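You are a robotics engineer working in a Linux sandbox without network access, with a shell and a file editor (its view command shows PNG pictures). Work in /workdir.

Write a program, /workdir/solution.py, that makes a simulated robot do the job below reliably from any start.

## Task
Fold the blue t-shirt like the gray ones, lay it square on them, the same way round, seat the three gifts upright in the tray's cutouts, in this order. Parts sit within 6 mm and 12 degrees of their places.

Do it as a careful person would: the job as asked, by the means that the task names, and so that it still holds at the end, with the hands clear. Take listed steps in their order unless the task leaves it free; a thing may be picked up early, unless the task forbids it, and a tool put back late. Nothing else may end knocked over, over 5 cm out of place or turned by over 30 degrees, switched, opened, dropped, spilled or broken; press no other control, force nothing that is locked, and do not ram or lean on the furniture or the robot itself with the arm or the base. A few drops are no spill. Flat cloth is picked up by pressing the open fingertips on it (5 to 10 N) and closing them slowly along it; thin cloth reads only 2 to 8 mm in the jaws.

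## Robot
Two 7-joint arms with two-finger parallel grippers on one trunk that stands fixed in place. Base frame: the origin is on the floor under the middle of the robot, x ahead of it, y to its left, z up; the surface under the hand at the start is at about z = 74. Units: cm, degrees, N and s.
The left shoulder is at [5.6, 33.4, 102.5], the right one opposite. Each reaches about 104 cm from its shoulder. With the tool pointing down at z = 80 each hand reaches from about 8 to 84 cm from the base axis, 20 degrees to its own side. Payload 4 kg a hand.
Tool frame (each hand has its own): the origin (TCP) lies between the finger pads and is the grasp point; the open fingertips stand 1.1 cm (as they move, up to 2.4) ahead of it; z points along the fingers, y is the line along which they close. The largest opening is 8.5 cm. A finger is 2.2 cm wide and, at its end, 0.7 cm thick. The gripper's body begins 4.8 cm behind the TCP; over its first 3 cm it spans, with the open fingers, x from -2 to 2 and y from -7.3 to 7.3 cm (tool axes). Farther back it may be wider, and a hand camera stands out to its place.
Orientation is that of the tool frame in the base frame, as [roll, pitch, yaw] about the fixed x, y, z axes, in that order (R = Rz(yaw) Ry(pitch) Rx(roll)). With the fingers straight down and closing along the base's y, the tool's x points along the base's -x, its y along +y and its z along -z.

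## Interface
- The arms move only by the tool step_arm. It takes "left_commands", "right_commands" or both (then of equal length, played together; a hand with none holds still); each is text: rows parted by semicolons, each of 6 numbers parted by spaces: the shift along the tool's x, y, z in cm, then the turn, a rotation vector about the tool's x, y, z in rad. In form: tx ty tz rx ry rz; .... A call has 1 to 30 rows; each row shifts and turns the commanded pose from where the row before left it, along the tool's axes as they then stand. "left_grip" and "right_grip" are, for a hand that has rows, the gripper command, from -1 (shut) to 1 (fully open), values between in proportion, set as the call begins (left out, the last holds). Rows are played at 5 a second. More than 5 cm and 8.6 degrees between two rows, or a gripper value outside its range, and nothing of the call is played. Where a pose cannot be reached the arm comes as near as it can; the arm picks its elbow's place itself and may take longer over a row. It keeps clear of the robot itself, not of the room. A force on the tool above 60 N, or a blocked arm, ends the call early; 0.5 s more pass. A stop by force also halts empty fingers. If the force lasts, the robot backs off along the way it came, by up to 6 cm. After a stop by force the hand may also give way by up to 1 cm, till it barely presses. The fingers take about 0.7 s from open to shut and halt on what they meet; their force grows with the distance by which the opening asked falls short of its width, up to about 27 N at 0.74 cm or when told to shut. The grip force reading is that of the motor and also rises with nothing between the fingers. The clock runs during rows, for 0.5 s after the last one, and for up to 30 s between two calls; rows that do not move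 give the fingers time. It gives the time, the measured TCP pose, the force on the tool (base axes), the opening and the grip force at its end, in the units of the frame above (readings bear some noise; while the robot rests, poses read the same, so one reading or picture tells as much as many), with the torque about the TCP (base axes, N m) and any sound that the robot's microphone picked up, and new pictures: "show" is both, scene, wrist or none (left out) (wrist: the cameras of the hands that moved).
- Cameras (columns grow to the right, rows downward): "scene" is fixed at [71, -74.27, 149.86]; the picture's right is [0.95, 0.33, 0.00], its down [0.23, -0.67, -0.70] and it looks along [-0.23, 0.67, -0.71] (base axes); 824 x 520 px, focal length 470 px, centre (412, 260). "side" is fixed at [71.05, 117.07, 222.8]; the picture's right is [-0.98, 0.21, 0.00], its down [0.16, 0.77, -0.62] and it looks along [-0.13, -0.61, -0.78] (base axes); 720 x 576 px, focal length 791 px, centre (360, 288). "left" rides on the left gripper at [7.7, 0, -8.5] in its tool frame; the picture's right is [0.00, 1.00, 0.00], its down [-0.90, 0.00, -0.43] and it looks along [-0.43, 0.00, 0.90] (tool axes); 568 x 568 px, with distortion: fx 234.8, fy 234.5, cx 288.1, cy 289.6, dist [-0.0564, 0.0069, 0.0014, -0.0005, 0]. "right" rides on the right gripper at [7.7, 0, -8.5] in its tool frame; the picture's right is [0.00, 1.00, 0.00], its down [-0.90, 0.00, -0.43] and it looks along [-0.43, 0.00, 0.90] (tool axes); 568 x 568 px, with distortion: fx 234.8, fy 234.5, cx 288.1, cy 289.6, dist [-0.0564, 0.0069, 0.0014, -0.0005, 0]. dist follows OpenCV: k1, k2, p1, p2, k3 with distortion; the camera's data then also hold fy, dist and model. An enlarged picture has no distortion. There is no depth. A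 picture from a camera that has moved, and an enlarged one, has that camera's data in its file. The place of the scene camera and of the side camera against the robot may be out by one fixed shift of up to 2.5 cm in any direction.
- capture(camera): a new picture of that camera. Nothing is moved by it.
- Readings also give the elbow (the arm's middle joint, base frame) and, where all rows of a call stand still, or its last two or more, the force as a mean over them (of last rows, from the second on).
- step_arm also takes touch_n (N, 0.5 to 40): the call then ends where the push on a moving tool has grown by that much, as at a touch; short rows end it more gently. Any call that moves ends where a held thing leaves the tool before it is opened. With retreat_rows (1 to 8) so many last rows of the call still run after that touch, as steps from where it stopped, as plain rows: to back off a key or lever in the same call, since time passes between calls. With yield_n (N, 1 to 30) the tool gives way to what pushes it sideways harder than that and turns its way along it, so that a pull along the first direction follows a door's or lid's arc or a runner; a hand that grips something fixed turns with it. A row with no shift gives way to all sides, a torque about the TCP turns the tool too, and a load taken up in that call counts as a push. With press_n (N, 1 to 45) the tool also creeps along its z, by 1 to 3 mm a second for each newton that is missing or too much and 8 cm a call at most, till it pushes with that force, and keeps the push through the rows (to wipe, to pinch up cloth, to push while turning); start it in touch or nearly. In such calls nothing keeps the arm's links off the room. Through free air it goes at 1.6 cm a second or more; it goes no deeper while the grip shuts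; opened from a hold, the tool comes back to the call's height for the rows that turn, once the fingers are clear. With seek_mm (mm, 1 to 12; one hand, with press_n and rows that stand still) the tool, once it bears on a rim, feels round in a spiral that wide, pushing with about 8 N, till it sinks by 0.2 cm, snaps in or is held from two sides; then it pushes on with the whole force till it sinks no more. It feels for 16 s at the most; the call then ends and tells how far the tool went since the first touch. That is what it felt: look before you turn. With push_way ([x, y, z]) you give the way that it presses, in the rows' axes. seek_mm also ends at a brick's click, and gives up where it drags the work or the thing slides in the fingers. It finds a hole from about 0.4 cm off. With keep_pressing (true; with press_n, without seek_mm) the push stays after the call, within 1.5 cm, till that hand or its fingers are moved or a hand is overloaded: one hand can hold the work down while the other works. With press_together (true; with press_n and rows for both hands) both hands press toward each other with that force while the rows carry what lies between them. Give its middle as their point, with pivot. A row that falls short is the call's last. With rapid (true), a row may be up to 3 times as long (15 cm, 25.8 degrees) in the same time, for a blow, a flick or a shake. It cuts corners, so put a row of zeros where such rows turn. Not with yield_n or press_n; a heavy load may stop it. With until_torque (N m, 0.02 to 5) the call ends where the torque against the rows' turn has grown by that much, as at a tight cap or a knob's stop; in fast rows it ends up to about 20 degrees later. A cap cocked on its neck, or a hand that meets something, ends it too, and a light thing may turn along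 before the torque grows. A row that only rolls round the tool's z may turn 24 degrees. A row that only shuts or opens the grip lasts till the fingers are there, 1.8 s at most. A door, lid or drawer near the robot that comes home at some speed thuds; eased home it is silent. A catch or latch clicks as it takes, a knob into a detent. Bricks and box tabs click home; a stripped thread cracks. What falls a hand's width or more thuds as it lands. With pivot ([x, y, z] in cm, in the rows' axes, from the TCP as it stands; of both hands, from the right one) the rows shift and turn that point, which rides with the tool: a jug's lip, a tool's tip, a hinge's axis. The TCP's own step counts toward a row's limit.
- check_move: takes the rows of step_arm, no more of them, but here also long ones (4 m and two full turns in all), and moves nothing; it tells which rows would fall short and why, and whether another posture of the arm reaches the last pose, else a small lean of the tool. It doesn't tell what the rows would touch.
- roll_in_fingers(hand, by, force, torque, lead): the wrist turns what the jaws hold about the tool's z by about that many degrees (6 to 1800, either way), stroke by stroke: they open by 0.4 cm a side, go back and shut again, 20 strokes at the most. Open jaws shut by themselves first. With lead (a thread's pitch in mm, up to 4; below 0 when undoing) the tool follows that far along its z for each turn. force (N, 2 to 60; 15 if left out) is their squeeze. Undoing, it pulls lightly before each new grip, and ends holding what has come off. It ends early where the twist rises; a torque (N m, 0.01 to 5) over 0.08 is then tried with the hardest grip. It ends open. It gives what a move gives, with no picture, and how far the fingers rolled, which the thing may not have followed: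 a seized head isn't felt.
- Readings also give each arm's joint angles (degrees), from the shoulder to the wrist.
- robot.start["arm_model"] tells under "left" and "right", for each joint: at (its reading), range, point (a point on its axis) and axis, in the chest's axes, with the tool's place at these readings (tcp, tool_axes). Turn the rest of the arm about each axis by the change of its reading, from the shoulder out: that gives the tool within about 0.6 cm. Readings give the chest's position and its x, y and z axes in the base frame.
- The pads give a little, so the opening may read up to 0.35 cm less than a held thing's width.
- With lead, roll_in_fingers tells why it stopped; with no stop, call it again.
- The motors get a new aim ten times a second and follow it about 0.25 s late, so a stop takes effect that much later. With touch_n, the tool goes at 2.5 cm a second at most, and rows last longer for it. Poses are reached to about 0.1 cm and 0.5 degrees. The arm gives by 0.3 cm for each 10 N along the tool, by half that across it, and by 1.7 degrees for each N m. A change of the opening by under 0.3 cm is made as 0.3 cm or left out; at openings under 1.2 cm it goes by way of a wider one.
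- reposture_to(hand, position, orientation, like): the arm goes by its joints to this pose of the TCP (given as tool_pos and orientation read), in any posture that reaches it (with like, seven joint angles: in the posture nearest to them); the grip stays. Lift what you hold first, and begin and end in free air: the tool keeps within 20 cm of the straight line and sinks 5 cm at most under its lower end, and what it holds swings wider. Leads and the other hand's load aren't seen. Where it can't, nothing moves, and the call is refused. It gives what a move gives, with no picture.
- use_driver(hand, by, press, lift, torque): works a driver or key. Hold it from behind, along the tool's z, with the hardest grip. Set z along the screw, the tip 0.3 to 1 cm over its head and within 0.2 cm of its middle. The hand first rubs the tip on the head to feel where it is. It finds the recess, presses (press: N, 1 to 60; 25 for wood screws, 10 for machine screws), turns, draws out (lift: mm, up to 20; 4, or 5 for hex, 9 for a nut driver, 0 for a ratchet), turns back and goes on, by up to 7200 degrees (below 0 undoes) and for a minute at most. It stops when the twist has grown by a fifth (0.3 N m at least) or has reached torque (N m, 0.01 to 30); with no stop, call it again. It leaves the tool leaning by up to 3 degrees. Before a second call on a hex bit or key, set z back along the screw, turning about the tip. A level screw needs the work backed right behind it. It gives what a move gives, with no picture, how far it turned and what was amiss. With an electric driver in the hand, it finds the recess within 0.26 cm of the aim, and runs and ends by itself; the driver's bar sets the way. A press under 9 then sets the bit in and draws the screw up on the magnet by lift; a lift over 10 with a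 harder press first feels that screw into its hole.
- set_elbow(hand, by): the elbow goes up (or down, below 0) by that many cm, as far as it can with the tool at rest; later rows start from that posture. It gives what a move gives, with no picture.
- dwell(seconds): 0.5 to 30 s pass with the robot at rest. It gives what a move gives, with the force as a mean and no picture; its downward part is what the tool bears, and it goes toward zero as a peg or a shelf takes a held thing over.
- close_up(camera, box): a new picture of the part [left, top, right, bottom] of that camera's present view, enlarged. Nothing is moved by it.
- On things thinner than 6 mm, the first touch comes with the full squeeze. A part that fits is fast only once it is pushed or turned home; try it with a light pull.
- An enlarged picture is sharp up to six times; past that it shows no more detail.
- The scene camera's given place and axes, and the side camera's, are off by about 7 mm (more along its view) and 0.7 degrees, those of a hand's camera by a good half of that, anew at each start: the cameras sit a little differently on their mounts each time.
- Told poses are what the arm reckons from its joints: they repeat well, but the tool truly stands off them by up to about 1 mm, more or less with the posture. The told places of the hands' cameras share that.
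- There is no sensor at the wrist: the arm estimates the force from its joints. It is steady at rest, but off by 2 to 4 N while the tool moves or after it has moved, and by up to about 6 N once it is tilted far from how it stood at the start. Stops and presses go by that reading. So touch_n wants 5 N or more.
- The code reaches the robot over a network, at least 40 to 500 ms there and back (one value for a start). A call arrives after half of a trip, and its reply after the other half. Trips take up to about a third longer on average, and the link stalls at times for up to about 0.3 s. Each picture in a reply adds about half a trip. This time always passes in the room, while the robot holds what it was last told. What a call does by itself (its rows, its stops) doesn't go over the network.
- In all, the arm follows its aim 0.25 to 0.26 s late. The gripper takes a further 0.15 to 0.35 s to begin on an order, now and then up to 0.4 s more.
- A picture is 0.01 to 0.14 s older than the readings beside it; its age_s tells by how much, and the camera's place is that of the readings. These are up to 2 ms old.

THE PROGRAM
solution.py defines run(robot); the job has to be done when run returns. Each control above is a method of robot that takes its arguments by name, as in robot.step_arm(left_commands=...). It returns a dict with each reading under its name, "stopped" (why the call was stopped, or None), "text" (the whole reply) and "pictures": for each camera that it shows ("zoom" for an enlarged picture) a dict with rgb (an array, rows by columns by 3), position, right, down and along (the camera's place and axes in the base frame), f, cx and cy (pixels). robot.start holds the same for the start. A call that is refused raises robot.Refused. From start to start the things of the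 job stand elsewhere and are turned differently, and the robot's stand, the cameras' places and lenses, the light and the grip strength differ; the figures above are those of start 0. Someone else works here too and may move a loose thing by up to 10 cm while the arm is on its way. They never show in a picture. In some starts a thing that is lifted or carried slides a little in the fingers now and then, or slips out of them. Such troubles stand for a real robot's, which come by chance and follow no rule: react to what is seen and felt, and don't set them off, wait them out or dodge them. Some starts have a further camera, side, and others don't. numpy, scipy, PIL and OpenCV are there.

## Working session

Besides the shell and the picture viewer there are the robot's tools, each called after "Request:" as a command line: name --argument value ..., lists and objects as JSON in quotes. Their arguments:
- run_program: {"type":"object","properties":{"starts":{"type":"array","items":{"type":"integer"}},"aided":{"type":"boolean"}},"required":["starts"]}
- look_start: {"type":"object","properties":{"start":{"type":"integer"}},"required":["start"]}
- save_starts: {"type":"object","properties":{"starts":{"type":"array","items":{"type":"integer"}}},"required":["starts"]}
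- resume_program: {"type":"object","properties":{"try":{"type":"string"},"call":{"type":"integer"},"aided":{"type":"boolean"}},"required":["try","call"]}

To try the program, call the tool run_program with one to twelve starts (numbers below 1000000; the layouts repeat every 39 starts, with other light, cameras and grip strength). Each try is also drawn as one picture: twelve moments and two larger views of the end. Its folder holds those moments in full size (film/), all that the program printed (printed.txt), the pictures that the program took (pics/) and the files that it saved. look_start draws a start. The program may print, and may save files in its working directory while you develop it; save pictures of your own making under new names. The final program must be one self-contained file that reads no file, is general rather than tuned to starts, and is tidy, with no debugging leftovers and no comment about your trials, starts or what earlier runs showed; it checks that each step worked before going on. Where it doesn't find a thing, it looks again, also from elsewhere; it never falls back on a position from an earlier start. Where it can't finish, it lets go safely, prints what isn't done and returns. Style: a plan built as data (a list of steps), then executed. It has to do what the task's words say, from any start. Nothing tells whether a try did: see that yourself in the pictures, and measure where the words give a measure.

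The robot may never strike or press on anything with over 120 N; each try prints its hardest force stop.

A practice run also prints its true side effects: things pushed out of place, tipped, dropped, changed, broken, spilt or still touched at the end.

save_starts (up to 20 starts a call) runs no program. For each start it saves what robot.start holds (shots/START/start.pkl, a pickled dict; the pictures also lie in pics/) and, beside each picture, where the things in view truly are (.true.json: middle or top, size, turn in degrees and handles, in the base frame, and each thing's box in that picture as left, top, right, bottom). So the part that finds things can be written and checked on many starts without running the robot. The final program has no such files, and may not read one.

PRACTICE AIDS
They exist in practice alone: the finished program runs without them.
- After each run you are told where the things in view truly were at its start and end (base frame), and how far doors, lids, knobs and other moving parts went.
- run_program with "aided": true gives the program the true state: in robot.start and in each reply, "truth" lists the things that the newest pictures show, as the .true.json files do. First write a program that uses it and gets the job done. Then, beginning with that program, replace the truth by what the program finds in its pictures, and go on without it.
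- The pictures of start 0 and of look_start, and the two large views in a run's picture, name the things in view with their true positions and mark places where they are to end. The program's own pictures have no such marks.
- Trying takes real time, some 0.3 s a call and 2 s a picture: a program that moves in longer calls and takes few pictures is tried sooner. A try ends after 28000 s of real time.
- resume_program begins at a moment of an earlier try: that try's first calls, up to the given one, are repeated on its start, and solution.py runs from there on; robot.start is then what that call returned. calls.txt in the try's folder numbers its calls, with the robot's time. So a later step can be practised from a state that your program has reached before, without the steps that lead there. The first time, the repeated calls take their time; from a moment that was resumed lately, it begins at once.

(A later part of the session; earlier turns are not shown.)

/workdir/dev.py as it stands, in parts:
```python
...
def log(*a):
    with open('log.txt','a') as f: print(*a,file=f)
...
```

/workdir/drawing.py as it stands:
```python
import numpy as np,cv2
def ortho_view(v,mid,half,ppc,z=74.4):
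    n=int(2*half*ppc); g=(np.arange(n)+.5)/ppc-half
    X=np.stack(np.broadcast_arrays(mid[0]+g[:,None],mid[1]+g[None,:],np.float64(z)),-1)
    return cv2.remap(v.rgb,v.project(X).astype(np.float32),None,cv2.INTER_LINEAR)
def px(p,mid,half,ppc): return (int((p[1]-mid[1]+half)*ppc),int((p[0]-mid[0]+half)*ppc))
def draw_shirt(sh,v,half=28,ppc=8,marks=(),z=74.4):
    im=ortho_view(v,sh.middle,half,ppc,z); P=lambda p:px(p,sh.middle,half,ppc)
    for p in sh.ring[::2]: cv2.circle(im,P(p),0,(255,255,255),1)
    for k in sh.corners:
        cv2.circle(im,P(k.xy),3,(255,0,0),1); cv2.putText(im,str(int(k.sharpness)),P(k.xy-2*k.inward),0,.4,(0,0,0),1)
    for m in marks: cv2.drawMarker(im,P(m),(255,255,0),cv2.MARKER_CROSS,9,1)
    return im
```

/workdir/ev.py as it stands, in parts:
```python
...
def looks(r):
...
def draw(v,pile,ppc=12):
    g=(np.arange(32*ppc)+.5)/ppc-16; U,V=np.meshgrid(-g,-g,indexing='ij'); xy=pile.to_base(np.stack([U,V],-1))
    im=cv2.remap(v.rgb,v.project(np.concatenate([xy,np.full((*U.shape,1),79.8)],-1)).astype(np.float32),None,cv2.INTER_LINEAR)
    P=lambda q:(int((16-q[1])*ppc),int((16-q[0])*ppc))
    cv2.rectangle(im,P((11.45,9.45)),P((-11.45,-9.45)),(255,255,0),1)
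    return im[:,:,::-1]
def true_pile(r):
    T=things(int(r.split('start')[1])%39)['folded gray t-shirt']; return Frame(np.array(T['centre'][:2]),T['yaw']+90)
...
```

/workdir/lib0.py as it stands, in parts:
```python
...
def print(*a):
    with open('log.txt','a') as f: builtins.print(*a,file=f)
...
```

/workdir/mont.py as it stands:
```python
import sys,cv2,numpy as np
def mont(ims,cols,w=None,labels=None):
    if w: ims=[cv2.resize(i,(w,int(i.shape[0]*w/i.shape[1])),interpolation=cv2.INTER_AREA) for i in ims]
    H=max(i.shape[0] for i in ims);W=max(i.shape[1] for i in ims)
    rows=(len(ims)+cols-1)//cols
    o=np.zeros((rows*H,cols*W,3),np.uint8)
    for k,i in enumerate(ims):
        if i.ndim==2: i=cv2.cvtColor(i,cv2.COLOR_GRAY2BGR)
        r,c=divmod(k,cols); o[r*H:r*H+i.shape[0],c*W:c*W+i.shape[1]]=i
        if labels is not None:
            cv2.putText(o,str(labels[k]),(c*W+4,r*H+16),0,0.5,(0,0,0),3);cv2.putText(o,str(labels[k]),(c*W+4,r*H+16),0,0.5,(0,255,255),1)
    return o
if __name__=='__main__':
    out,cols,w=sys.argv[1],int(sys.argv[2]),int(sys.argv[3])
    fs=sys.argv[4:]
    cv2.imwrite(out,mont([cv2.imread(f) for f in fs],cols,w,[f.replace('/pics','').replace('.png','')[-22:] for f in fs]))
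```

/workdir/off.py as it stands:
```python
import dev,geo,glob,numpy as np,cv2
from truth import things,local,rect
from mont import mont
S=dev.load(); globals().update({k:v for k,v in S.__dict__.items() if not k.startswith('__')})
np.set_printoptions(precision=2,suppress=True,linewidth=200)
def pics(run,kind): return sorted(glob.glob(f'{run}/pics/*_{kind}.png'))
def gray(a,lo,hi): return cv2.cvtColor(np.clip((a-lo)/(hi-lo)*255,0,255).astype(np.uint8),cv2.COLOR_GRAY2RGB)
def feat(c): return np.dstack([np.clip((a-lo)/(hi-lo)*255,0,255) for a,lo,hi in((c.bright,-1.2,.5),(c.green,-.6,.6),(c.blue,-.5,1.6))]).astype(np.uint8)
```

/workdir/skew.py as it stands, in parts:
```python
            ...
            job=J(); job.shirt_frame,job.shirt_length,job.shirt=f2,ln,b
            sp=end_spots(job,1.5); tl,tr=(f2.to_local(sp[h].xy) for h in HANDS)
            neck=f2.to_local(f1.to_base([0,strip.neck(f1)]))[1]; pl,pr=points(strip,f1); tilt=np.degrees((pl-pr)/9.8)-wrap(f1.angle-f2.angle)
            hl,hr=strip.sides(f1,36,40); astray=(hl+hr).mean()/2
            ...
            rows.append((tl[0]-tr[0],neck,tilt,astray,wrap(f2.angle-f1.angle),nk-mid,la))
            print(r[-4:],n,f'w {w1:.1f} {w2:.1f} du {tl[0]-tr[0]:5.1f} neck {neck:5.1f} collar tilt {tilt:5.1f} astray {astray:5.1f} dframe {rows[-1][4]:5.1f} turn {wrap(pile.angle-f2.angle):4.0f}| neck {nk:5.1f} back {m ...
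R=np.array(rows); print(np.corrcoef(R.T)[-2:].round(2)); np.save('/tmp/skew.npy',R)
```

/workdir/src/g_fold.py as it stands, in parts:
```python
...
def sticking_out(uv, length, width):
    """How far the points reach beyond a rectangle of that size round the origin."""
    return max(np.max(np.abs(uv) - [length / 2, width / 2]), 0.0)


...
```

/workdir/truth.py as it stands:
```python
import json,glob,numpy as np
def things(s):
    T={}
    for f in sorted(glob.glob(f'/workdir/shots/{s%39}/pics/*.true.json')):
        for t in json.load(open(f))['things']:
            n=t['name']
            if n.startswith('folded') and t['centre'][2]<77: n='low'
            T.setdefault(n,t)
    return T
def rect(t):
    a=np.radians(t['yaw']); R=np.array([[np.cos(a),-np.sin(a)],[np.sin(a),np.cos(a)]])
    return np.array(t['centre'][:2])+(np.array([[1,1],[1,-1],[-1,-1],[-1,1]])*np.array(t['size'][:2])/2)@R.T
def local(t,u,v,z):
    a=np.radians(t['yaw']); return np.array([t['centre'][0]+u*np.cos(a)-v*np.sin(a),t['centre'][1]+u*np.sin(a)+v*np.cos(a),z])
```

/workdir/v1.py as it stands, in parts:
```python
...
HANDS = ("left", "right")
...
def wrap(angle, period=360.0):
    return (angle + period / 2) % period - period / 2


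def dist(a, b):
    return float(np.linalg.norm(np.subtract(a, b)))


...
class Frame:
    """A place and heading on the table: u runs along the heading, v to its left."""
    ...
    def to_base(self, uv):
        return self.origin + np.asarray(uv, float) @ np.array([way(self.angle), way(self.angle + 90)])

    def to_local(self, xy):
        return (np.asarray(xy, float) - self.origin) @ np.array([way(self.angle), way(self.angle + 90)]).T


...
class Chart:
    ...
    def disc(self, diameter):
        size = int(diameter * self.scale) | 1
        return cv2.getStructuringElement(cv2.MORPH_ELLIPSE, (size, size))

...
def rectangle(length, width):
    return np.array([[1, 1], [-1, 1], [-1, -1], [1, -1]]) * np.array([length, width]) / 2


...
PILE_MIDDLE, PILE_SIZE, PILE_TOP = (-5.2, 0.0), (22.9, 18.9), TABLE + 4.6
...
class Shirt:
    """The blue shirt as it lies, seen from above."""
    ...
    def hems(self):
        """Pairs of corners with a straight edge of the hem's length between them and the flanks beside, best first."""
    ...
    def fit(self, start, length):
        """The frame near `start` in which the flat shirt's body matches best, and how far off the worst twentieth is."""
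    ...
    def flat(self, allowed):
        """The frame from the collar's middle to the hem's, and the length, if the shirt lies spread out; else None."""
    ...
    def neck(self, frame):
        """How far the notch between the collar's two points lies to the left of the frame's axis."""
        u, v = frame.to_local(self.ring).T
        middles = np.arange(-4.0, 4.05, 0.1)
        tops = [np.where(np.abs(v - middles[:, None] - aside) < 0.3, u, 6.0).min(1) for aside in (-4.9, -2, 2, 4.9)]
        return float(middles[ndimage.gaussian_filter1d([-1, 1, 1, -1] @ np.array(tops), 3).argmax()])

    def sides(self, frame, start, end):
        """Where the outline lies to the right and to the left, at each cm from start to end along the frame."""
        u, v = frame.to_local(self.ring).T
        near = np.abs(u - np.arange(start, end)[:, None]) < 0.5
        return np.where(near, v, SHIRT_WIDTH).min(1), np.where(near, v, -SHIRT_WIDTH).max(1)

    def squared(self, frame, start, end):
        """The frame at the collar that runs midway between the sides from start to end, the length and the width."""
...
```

View /tmp/m.png

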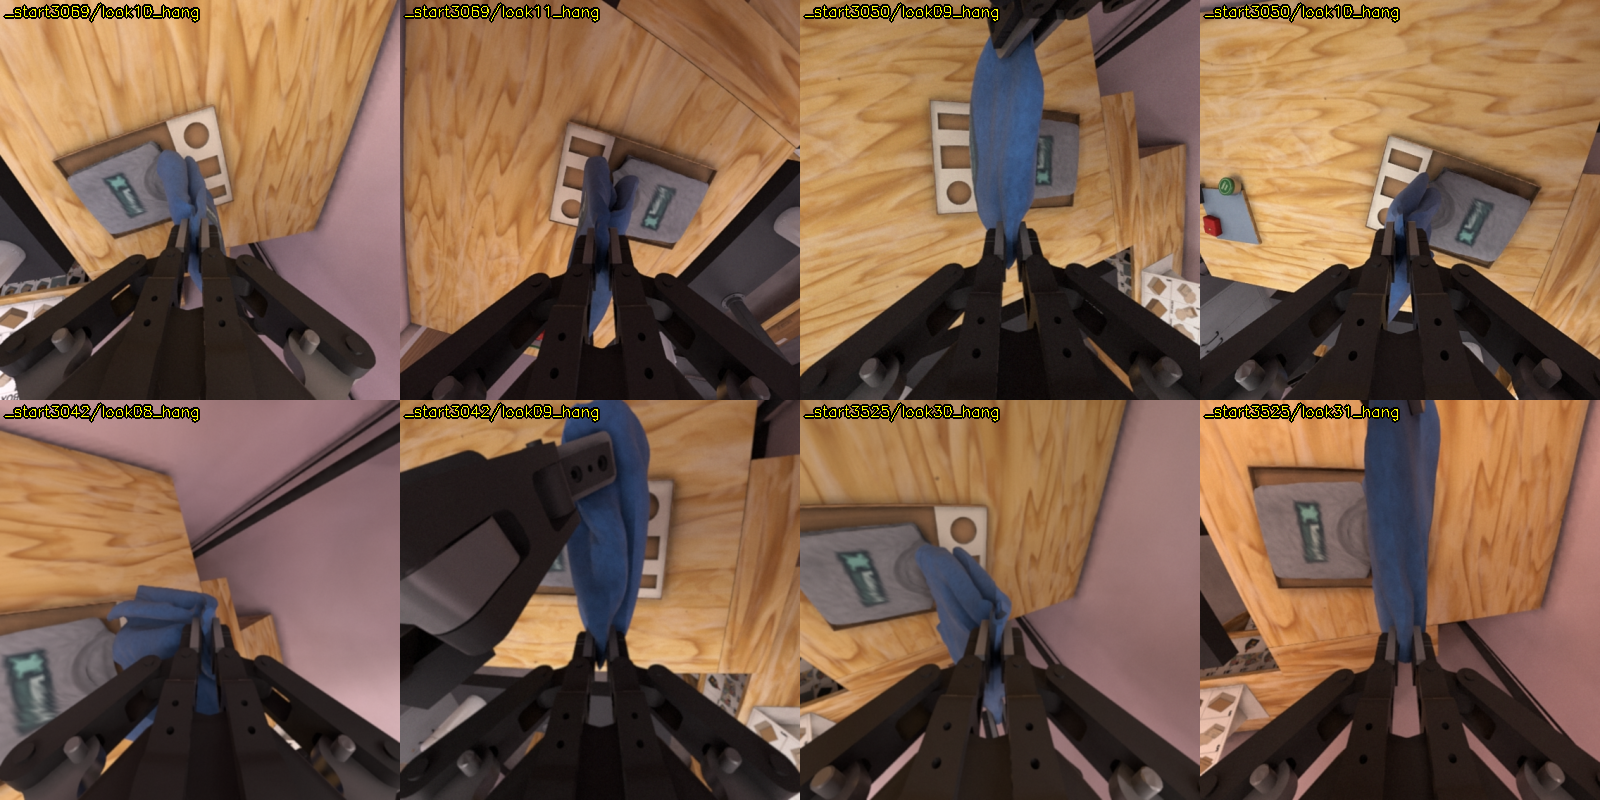

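```bash
cd /workdir; cat > skew2.py <<'E'
import re,sys,ast
from off import *
from ev import true_pile
from scipy.spatial.transform import Rotation as Rot
def tip(m): return np.array(m[2].split(','),float)+2.4*Rot.from_euler('xyz',np.array(m[3].split(','),float),degrees=True).as_matrix()[:,2]
def lean(m,P):
    z=Rot.from_euler('xyz',np.array(m[3].split(','),float),degrees=True).as_matrix()[:,2]; return np.degrees(np.arcsin(P.to_local(P.origin+z[:2])))
for r in sorted(sum((glob.glob(a) for a in sys.argv[1:]),[])):
    txt=open(r+'/log.txt').read(); P=true_pile(r)
    for m in re.finditer(r'>> stack_shirt|== lay the shirt',txt):
        if txt[m.start()]=='>': continue
        sec=txt[m.end():]; sec=sec[:re.search(r'^== ',sec,re.M).start()]
        t=re.search(r"^TRUTH (\{'name': 'blue.*)",txt[m.end():],re.M)
        if not t: continue
        b=ast.literal_eval(t[1]); nk=P.to_local(np.array(b['neck'][:2]))
        rows={h:[x for x in re.finditer(r'^    ('+h+r') \[(.*?)\] \[(.*?)\] F\[.*?\] w(\S+)/(\S+)',sec,re.M) if float(x[4])<2.2] for h in 'lr'}
        l,rr=rows['l'],rows['r']; e=[P.to_local(tip(x[-1])[:2]) for x in(l,rr)]
        own=P.to_local(np.array(b['own_corners'])[:2,:2])
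        print(r[-4:],'w',l[0][4],rr[0][4],'end',l[-1][4],rr[-1][4],'z %.1f %.1f'%(tip(l[0])[2],tip(rr[0])[2]),'hang z %.1f %.1f'%(tip(l[-2])[2],tip(rr[-2])[2]),'lean',lean(l[-2],P).round(),lean(rr[-2],P).round(),'du %.1f'%(e[0][0]-e[1][0]),'| neck %.1f'%(nk[1]-(e[0][1]+e[1][1])/2),'hem',own[:,1].round(1))
E
python3 skew2.py 'runs/01[78]*'
```

```text
3003 w 0.75 0.69 end 0.72 0.63 z 74.6 74.7 hang z 101.9 102.5 lean [35. 42.] [ 0. -0.] du -0.8 | neck -0.6 hem [12.8 -4.8]
3004 w 0.68 0.61 end 0.65 0.57 z 74.6 74.7 hang z 103.1 104.3 lean [ 41. -28.] [ 0. -1.] du 0.6 | neck -2.8 hem [  3.2 -10.4]
3008 w 0.75 0.69 end 0.75 0.63 z 74.8 74.8 hang z 101.3 101.7 lean [22. -9.] [-0. -0.] du -0.0 | neck -1.3 hem [ 4.8 -4.3]
3011 w 0.71 0.77 end 0.59 0.71 z 74.9 74.6 hang z 101.1 101.2 lean [-3. -8.] [19. -5.] du 0.1 | neck -2.1 hem [11.8 -4.1]
3021 w 0.67 0.67 end 0.67 0.65 z 74.8 74.8 hang z 101.9 102.1 lean [ 13. -15.] [ 0. -0.] du -0.0 | neck -0.7 hem [ 4.1 -3.8]
3029 w 0.8 0.65 end 0.71 0.59 z 74.7 74.7 hang z 101.6 102.5 lean [ 21. -23.] [ 6. -2.] du 0.6 | neck -1.8 hem [ 5.5 -4.9]
3042 w 0.79 0.84 end 0.67 0.79 z 74.9 74.9 hang z 101.6 101.5 lean [39. 26.] [-9.  4.] du 0.1 | neck 0.1 hem [ 9.5 -4.9]
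3050 w 0.87 0.8 end 0.76 0.72 z 74.9 74.7 hang z 101.8 101.8 lean [-14. -14.] [10. -3.] du -0.2 | neck 0.3 hem [ 5.1 -2.4]
3069 w 0.8 0.83 end 0.7 0.8 z 74.7 74.8 hang z 101.7 101.7 lean [ 8. -9.] [-0. -0.] du -0.4 | neck -1.5 hem [ 4.6 -2.8]
3074 w 0.81 0.67 end 0.75 0.67 z 74.8 74.7 hang z 102.1 102.2 lean [ 14. -11.] [-0. -0.] du 0.4 | neck 0.5 hem [ 4.4 -6.9]
3512 w 0.73 0.76 end 0.68 0.73 z 74.9 74.8 hang z 102.3 102.5 lean [ 28. -25.] [ 0. -0.] du 0.5 | neck -1.0 hem [ 2.5 -4.7]
3512 w 0.81 0.73 end 0.76 0.73 z 74.7 74.9 hang z 101.4 101.7 lean [ 25. -23.] [0. 0.] du 0.5 | neck -0.4 hem [ 3.4 -7.1]
3525 w 0.76 0.76 end 0.72 0.76 z 74.8 74.8 hang z 104.0 104.2 lean [ 24. -11.] [4. 9.] du 0.1 | neck -0.3 hem [ 3. -4.]
3525 w 0.72 0.96 end 0.72 0.92 z 74.7 75.0 hang z 103.1 103.2 lean [ 24. -11.] [6. 2.] du -0.3 | neck -3.0 hem [ 5.4 -8. ]
```

```bash
cd /workdir; python3 - <<'E'
s=open('skew.py').read()
s=s.replace("tl,tr=(f2.to_local(sp[h].xy) for h in HANDS)","tl,tr=(f1.to_local(sp[h].xy) for h in HANDS)")
s=s.replace("neck=f2.to_local(f1.to_base([0,strip.neck(f1)]))[1]","neck=strip.neck(f1)-(tl[1]+tr[1])/2")
s=s.replace("-wrap(f1.angle-f2.angle)","")
s=s.replace("print(r[-4:],n,f'w {w1:.1f} {w2:.1f} du","print(r[-4:],n,f'pred {neck-1.46*(tl[0]-tr[0]):5.1f} obs {nk-mid:5.1f} du")
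s=s.replace(" turn {wrap(pile.angle-f2.angle):4.0f}| neck {nk:5.1f} back {mid:5.1f} logo {lv:5.1f} {la:5.1f} ext {uv[:,1].min():.1f} {uv[:,1].max():.1f}","")
open('skew3.py','w').write(s)
E
python3 skew3.py 'runs/01[689]*' 2>&1 | tail -40
```

```text
2030 092 pred  -1.4 obs  -0.9 du   0.5 neck  -0.7 collar tilt  -5.3 astray   0.7 dframe  -3.9
2032 110 pred  -0.0 obs  -0.7 du  -0.1 neck  -0.1 collar tilt   2.6 astray  -0.4 dframe   3.0
2034 092 pred  -0.7 obs  -3.1 du  -0.6 neck  -1.6 collar tilt  -0.9 astray   0.0 dframe  -0.4
2037 121 pred   2.5 obs   1.1 du  -0.0 neck   2.4 collar tilt   4.2 astray   0.2 dframe   0.9
2040 105 pred   0.7 obs  -0.5 du  -0.5 neck   0.0 collar tilt   1.8 astray  -0.6 dframe   0.8
2042 188 pred  -2.3 obs  -4.2 du  -0.1 neck  -2.5 collar tilt  -0.8 astray   0.3 dframe  -1.5
3042 112 pred  -0.1 obs  -0.4 du  -0.1 neck  -0.2 collar tilt  -2.1 astray  -0.3 dframe  -0.0
3069 143 pred  -0.7 obs  -1.2 du   0.5 neck  -0.0 collar tilt   1.1 astray  -0.6 dframe   1.3
3074 149 pred  -0.6 obs   0.4 du   0.3 neck  -0.1 collar tilt   2.0 astray   0.0 dframe  -3.2
3512 110 pred  -0.1 obs  -0.5 du   0.3 neck   0.2 collar tilt   1.5 astray   0.2 dframe   3.1
3512 206 pred   1.2 obs  -0.5 du  -1.0 neck  -0.2 collar tilt  -2.2 astray   0.6 dframe   1.7
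4018 366 pred   0.4 obs  -0.9 du  -0.2 neck   0.1 collar tilt   4.5 astray  -0.0 dframe  -0.9
4025 124 pred   0.7 obs   2.5 du   0.0 neck   0.7 collar tilt   5.0 astray  -0.8 dframe  -1.1
4035 125 pred  -0.2 obs   0.4 du   0.1 neck  -0.0 collar tilt   0.4 astray  -1.0 dframe  -3.1
4040 215 pred  -0.8 obs  -2.4 du   0.7 neck   0.2 collar tilt  -2.1 astray   0.0 dframe  -2.1
4044 137 pred  -0.1 obs  -0.2 du  -0.1 neck  -0.3 collar tilt   0.4 astray   0.3 dframe  -0.4
4048 304 pred  -0.9 obs  -1.6 du  -0.0 neck  -0.9 collar tilt   0.4 astray   0.4 dframe   1.8
[[ 0.04  0.77  0.51 -0.36  0.01  1.    0.79]
 [ 0.03  0.48  0.33 -0.48  0.16  0.79  1.  ]]
```

```bash
cd /workdir; cat > flats.py <<'E'
import sys
from ev import *
ims=[];lab=[]
for r in sorted(sum((glob.glob(a) for a in sys.argv[1:]),[])):
    L=looks(r)
    for k,(n,v,s) in enumerate(L[:-1]):
        if s.area>1100 and s.print_area<5 and 900<L[k+1][2].area<s.area-150 and L[k+1][2].print_area<5 and s.flat(9) and k+2<len(L) and L[k+2][2].area<800:
            s=Shirt([v],74.4); f,ln=s.flat(9); _,miss=s.fit(f,ln); a,b,h=s.hems()[0]
            u,w=f.to_local(s.ring).T; cl,cr=[u[np.abs(w-q)<.6].min() for q in (4.9,-4.9)]; sl,sr=[u[np.abs(w-q)<.6].min() for q in (11,-11)]
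            rr,ll=s.sides(f,22,38); hl,hr=[u[np.abs(w-q)<.6].max() for q in (12,-12)]
            c=s.chart; uv=f.to_local(c.xy); m=ndimage.binary_erosion(s.mask,c.disc(2.5))&(np.abs(uv[...,1])<14)&(uv[...,0]>6)
            bp=ndimage.gaussian_filter(c.bright,1.5)-ndimage.gaussian_filter(np.where(s.mask,c.bright,np.median(c.bright[m])),5)
            print(r[-4:],n,f'area {s.area:.0f} L {ln:.1f} miss {miss:.1f} hem tilt {np.degrees((hl-hr)/24):5.1f} shoulder tilt {np.degrees((sl-sr)/22):5.1f} width {np.median(ll-rr):.1f} off {np.median(ll+rr)/2:4.1f} rough {1000*bp[m].std():.0f}')
            ims.append(draw_shirt(s,v,28,5)[:,:,::-1]); lab.append(r[-4:]+' '+n)
cv2.imwrite('/tmp/m.png',mont(ims,7,270,lab))
E
python3 flats.py 'runs/01[789]*'
```

```text
3004 088 area 1318 L 40.4 miss 1.1 hem tilt  -1.9 shoulder tilt   3.5 width 31.1 off -0.3 rough 27
3008 056 area 1348 L 42.7 miss 0.5 hem tilt   0.8 shoulder tilt   1.2 width 31.3 off  0.3 rough 21
3011 057 area 1376 L 42.6 miss 0.3 hem tilt  -0.0 shoulder tilt   0.8 width 31.1 off -0.1 rough 22
3021 056 area 1461 L 43.7 miss 0.7 hem tilt   0.6 shoulder tilt   0.4 width 32.0 off  0.2 rough 17
3042 057 area 1356 L 42.4 miss 0.6 hem tilt   0.6 shoulder tilt  -3.6 width 30.8 off  0.1 rough 24
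3050 056 area 1421 L 43.3 miss 0.5 hem tilt   0.1 shoulder tilt   0.0 width 31.9 off  0.1 rough 16
3069 071 area 1382 L 42.9 miss 0.6 hem tilt  -1.0 shoulder tilt   0.5 width 30.5 off  0.2 rough 20
3074 085 area 1385 L 43.4 miss 0.6 hem tilt   1.1 shoulder tilt   2.1 width 31.5 off  0.4 rough 15
3512 056 area 1422 L 43.6 miss 0.6 hem tilt  -0.0 shoulder tilt   0.2 width 31.3 off -0.0 rough 21
3512 157 area 1329 L 42.3 miss 1.5 hem tilt   3.5 shoulder tilt  -1.3 width 30.0 off  0.9 rough 37
3525 086 area 1416 L 43.9 miss 1.6 hem tilt   1.2 shoulder tilt   3.0 width 31.1 off -0.2 rough 17
3525 264 area 1444 L 44.1 miss 0.8 hem tilt  -1.5 shoulder tilt   2.5 width 31.3 off -0.5 rough 19
4018 088 area 1402 L 42.4 miss 0.4 hem tilt  -0.3 shoulder tilt  -0.3 width 31.8 off  0.1 rough 16
4018 318 area 1360 L 43.2 miss 0.7 hem tilt   0.8 shoulder tilt   0.0 width 30.8 off  0.1 rough 16
4025 056 area 1411 L 43.6 miss 0.9 hem tilt   0.1 shoulder tilt   2.2 width 31.5 off  0.2 rough 24
4035 056 area 1332 L 42.1 miss 0.7 hem tilt   0.2 shoulder tilt   1.0 width 30.2 off -0.1 rough 23
4035 171 area 1349 L 42.3 miss 0.7 hem tilt   0.8 shoulder tilt   2.0 width 30.3 off  0.0 rough 17
4040 057 area 1418 L 43.6 miss 0.5 hem tilt  -0.1 shoulder tilt  -1.0 width 31.3 off -0.1 rough 20
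4040 152 area 1420 L 42.9 miss 0.8 hem tilt  -1.7 shoulder tilt  -1.7 width 30.7 off -0.1 rough 24
4044 071 area 1356 L 41.4 miss 1.1 hem tilt  -5.9 shoulder tilt   3.4 width 31.8 off -0.7 rough 25
4048 089 area 1437 L 42.9 miss 0.4 hem tilt   0.7 shoulder tilt   0.6 width 31.7 off  0.0 rough 20
4048 245 area 1277 L 39.9 miss 0.8 hem tilt   3.4 shoulder tilt   0.3 width 31.5 off  0.3 rough 23
```

View /tmp/m.png

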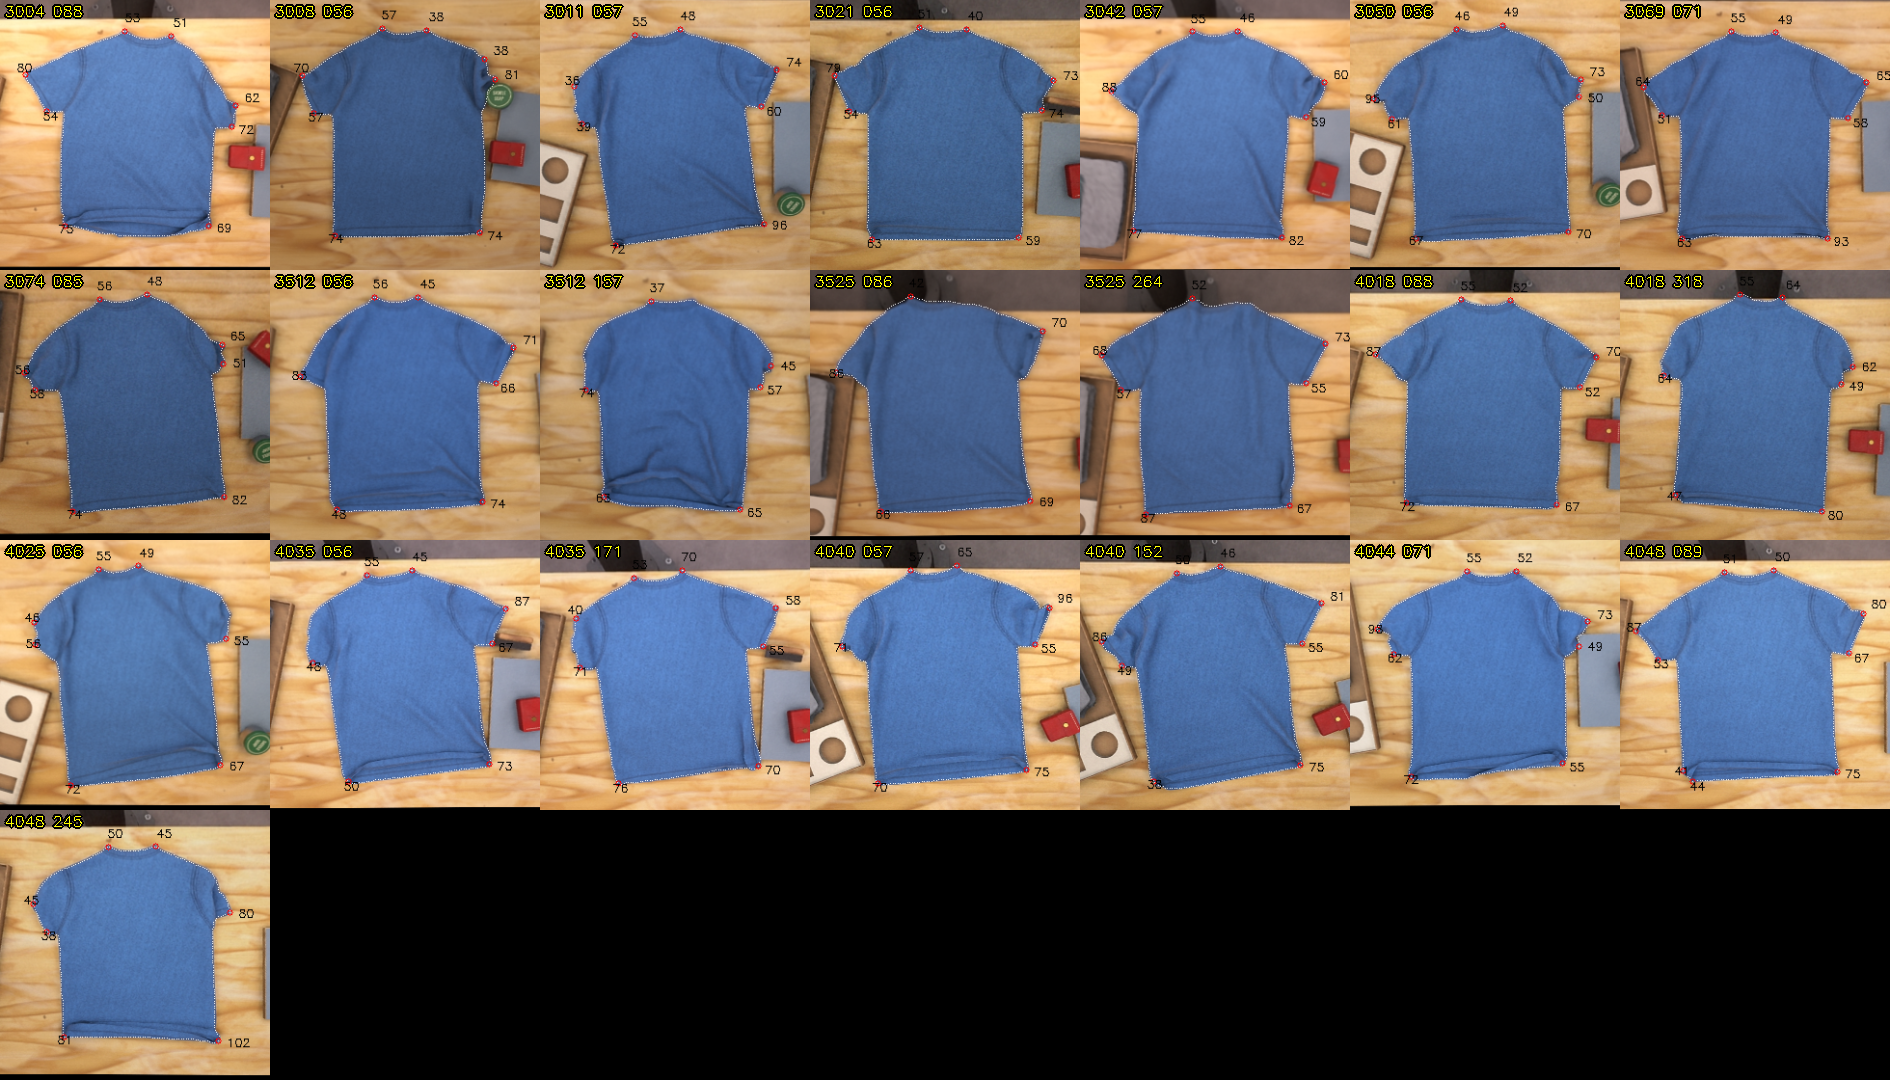

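```bash
cd /workdir; cat > final.py <<'E'
import sys
from ev import *
ims=[];lab=[]
for r in sorted(sum((glob.glob(a) for a in sys.argv[1:]),[])):
    L=looks(r); pile=true_pile(r)
    for k,(n,v,s) in enumerate(L):
        if dist(s.middle,pile.origin)<5 and k>2 and L[k-1][2].area<520 and dist(L[k-1][2].middle,pile.origin)>10:
            s=Shirt([v],79.8); uv=pile.to_local(s.ring); lo,hi=uv.min(0),uv.max(0)
            fr=Frame(pile.to_base([11.45,0]),pile.angle+180); own,ln,w=s.squared(fr,6,19)
            cor=np.abs(pile.to_local(own.to_base(rectangle(ln,w)+[ln/2,0]))+rectangle(*PILE_SIZE)).max()
            hull=cv2.convexHull(s.ring.astype(np.float32)); gap=np.array([cv2.pointPolygonTest(hull,tuple(map(float,p)),True) for p in s.ring])
            notch=gap[(uv[:,0]<5)|(np.abs(uv[:,1])>7.5)].max()
            ow=own.to_local(s.ring)
            print(len(ims),r[-4:],n,'outer',(hi-lo-PILE_SIZE).round(1),'size',np.subtract((ln,w),PILE_SIZE).round(1),f'edge {np.abs(np.abs([lo,hi])-np.divide(PILE_SIZE,2)).max():.1f} corner {cor:.1f} loose {sticking_out(ow-[ln/2,0],ln,w):.1f} notch {notch:.1f} neck {s.neck(fr):.1f} {s.neck(own):.1f} turn {wrap(own.angle-fr.angle):.0f} fill {s.area/np.prod(hi-lo):.2f}')
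            ims.append(draw(v,pile)); lab.append(f'{len(lab)} {r[-4:]}')
cv2.imwrite('/tmp/m.png',mont(ims,7,270,lab))
E
python3 final.py 'runs/01[6789]*'
```

```text
0 2030 092 outer [-0.7 -1. ] size [-1.  -1.7] edge 1.7 corner 1.7 loose 0.6 notch 0.6 neck -0.1 0.7 turn 0 fill 0.89
1 2032 110 outer [-1.7  0. ] size [-1.9 -0.9] edge 1.5 corner 1.5 loose 0.5 notch 0.7 neck 0.9 0.7 turn -0 fill 0.90
2 2034 092 outer [-0.2 -0.4] size [-0.8 -2. ] edge 2.2 corner 3.9 loose 0.8 notch 0.9 neck 4.0 1.2 turn -7 fill 0.88
3 2037 121 outer [-1.6 -1.3] size [-1.6 -2.3] edge 1.6 corner 1.7 loose 0.5 notch 0.4 neck -0.8 -1.3 turn -1 fill 0.92
4 2040 105 outer [-0.6 -0.5] size [-0.4 -1.7] edge 2.1 corner 2.5 loose 0.6 notch 0.8 neck 0.4 -0.2 turn -2 fill 0.92
5 2042 188 outer [-1.9 -0. ] size [-2.1 -1.3] edge 1.9 corner 2.9 loose 0.2 notch 0.6 neck 4.0 2.9 turn -5 fill 0.86
6 3003 117 outer [0.9 2.8] size [0.7 1.9] edge 2.6 corner 2.1 loose 0.6 notch 0.5 neck -0.2 0.9 turn 0 fill 0.87
7 3004 137 outer [1.9 3.2] size [1.8 1.2] edge 2.3 corner 2.3 loose 1.1 notch 1.8 neck 2.1 1.8 turn 1 fill 0.80
8 3008 115 outer [-0.8  0.2] size [-0.8  0. ] edge 0.5 corner 0.7 loose 0.1 notch 0.3 neck 0.7 0.7 turn -1 fill 0.94
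9 3011 116 outer [-0.1  2.4] size [ 0.  -0.4] edge 2.2 corner 2.2 loose 1.8 notch 1.2 neck 2.2 4.0 turn 4 fill 0.82
10 3021 115 outer [-0.4 -0.4] size [-0.4 -1.3] edge 1.2 corner 1.5 loose 0.5 notch 0.7 neck -0.4 0.3 turn -0 fill 0.93
11 3029 116 outer [0.2 1.9] size [0.1 1.4] edge 1.7 corner 1.5 loose 0.3 notch 0.5 neck 1.9 1.1 turn -1 fill 0.92
12 3042 112 outer [-0.1  2.1] size [-0.8  1.2] edge 1.8 corner 1.3 loose 0.7 notch 0.5 neck -0.3 0.4 turn -0 fill 0.86
13 3069 143 outer [0.6 0.1] size [ 0.6 -1.3] edge 0.5 corner 1.6 loose 0.7 notch 0.5 neck 2.1 1.9 turn 2 fill 0.86
14 3074 149 outer [-0.2  1.6] size [-0.2  1.1] edge 1.5 corner 1.5 loose 0.3 notch 0.6 neck 0.0 -0.9 turn -2 fill 0.88
15 3512 110 outer [-0.2 -0.5] size [-0.4 -1.7] edge 1.0 corner 1.7 loose 0.7 notch 0.4 neck 0.6 -0.2 turn -2 fill 0.90
16 3512 206 outer [-0.7  1.2] size [-0.9  0.3] edge 1.2 corner 1.5 loose 0.7 notch 0.8 neck -0.1 -1.2 turn -4 fill 0.86
17 3525 149 outer [-0.6  0.2] size [-0.7 -0.2] edge 1.7 corner 1.8 loose 0.2 notch 0.7 neck -0.1 -0.1 turn 0 fill 0.93
18 3525 322 outer [-1.2  1.9] size [-1.1  1. ] edge 2.2 corner 2.7 loose 0.6 notch 0.5 neck 2.6 1.1 turn -4 fill 0.88
19 4018 366 outer [-0.7 -0.3] size [-0.5 -1.4] edge 1.2 corner 2.8 loose 0.5 notch 0.2 neck 1.1 -1.0 turn -6 fill 0.90
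20 4025 124 outer [1.  2.4] size [0.7 0.9] edge 1.6 corner 1.4 loose 0.8 notch 1.2 neck -2.8 -2.4 turn 0 fill 0.83
21 4035 125 outer [1.8 1.1] size [1.4 0.4] edge 2.2 corner 2.6 loose 0.4 notch 0.6 neck 0.1 0.8 turn 4 fill 0.88
22 4035 368 outer [2.1 2.6] size [1.1 1.9] edge 1.7 corner 2.2 loose 1.0 notch 0.6 neck -1.6 -1.0 turn 4 fill 0.87
23 4040 215 outer [0.5 1.2] size [-0.  -0.2] edge 0.9 corner 1.8 loose 0.5 notch 0.7 neck 1.8 0.2 turn -6 fill 0.86
24 4044 137 outer [-0.5  0.8] size [-0.2 -0.9] edge 1.7 corner 2.3 loose 0.8 notch 0.8 neck 0.5 -1.2 turn -4 fill 0.90
25 4048 304 outer [-0.8  0.2] size [-0.7 -1.1] edge 0.8 corner 1.2 loose 0.5 notch 0.8 neck 0.9 0.3 turn -3 fill 0.88
```

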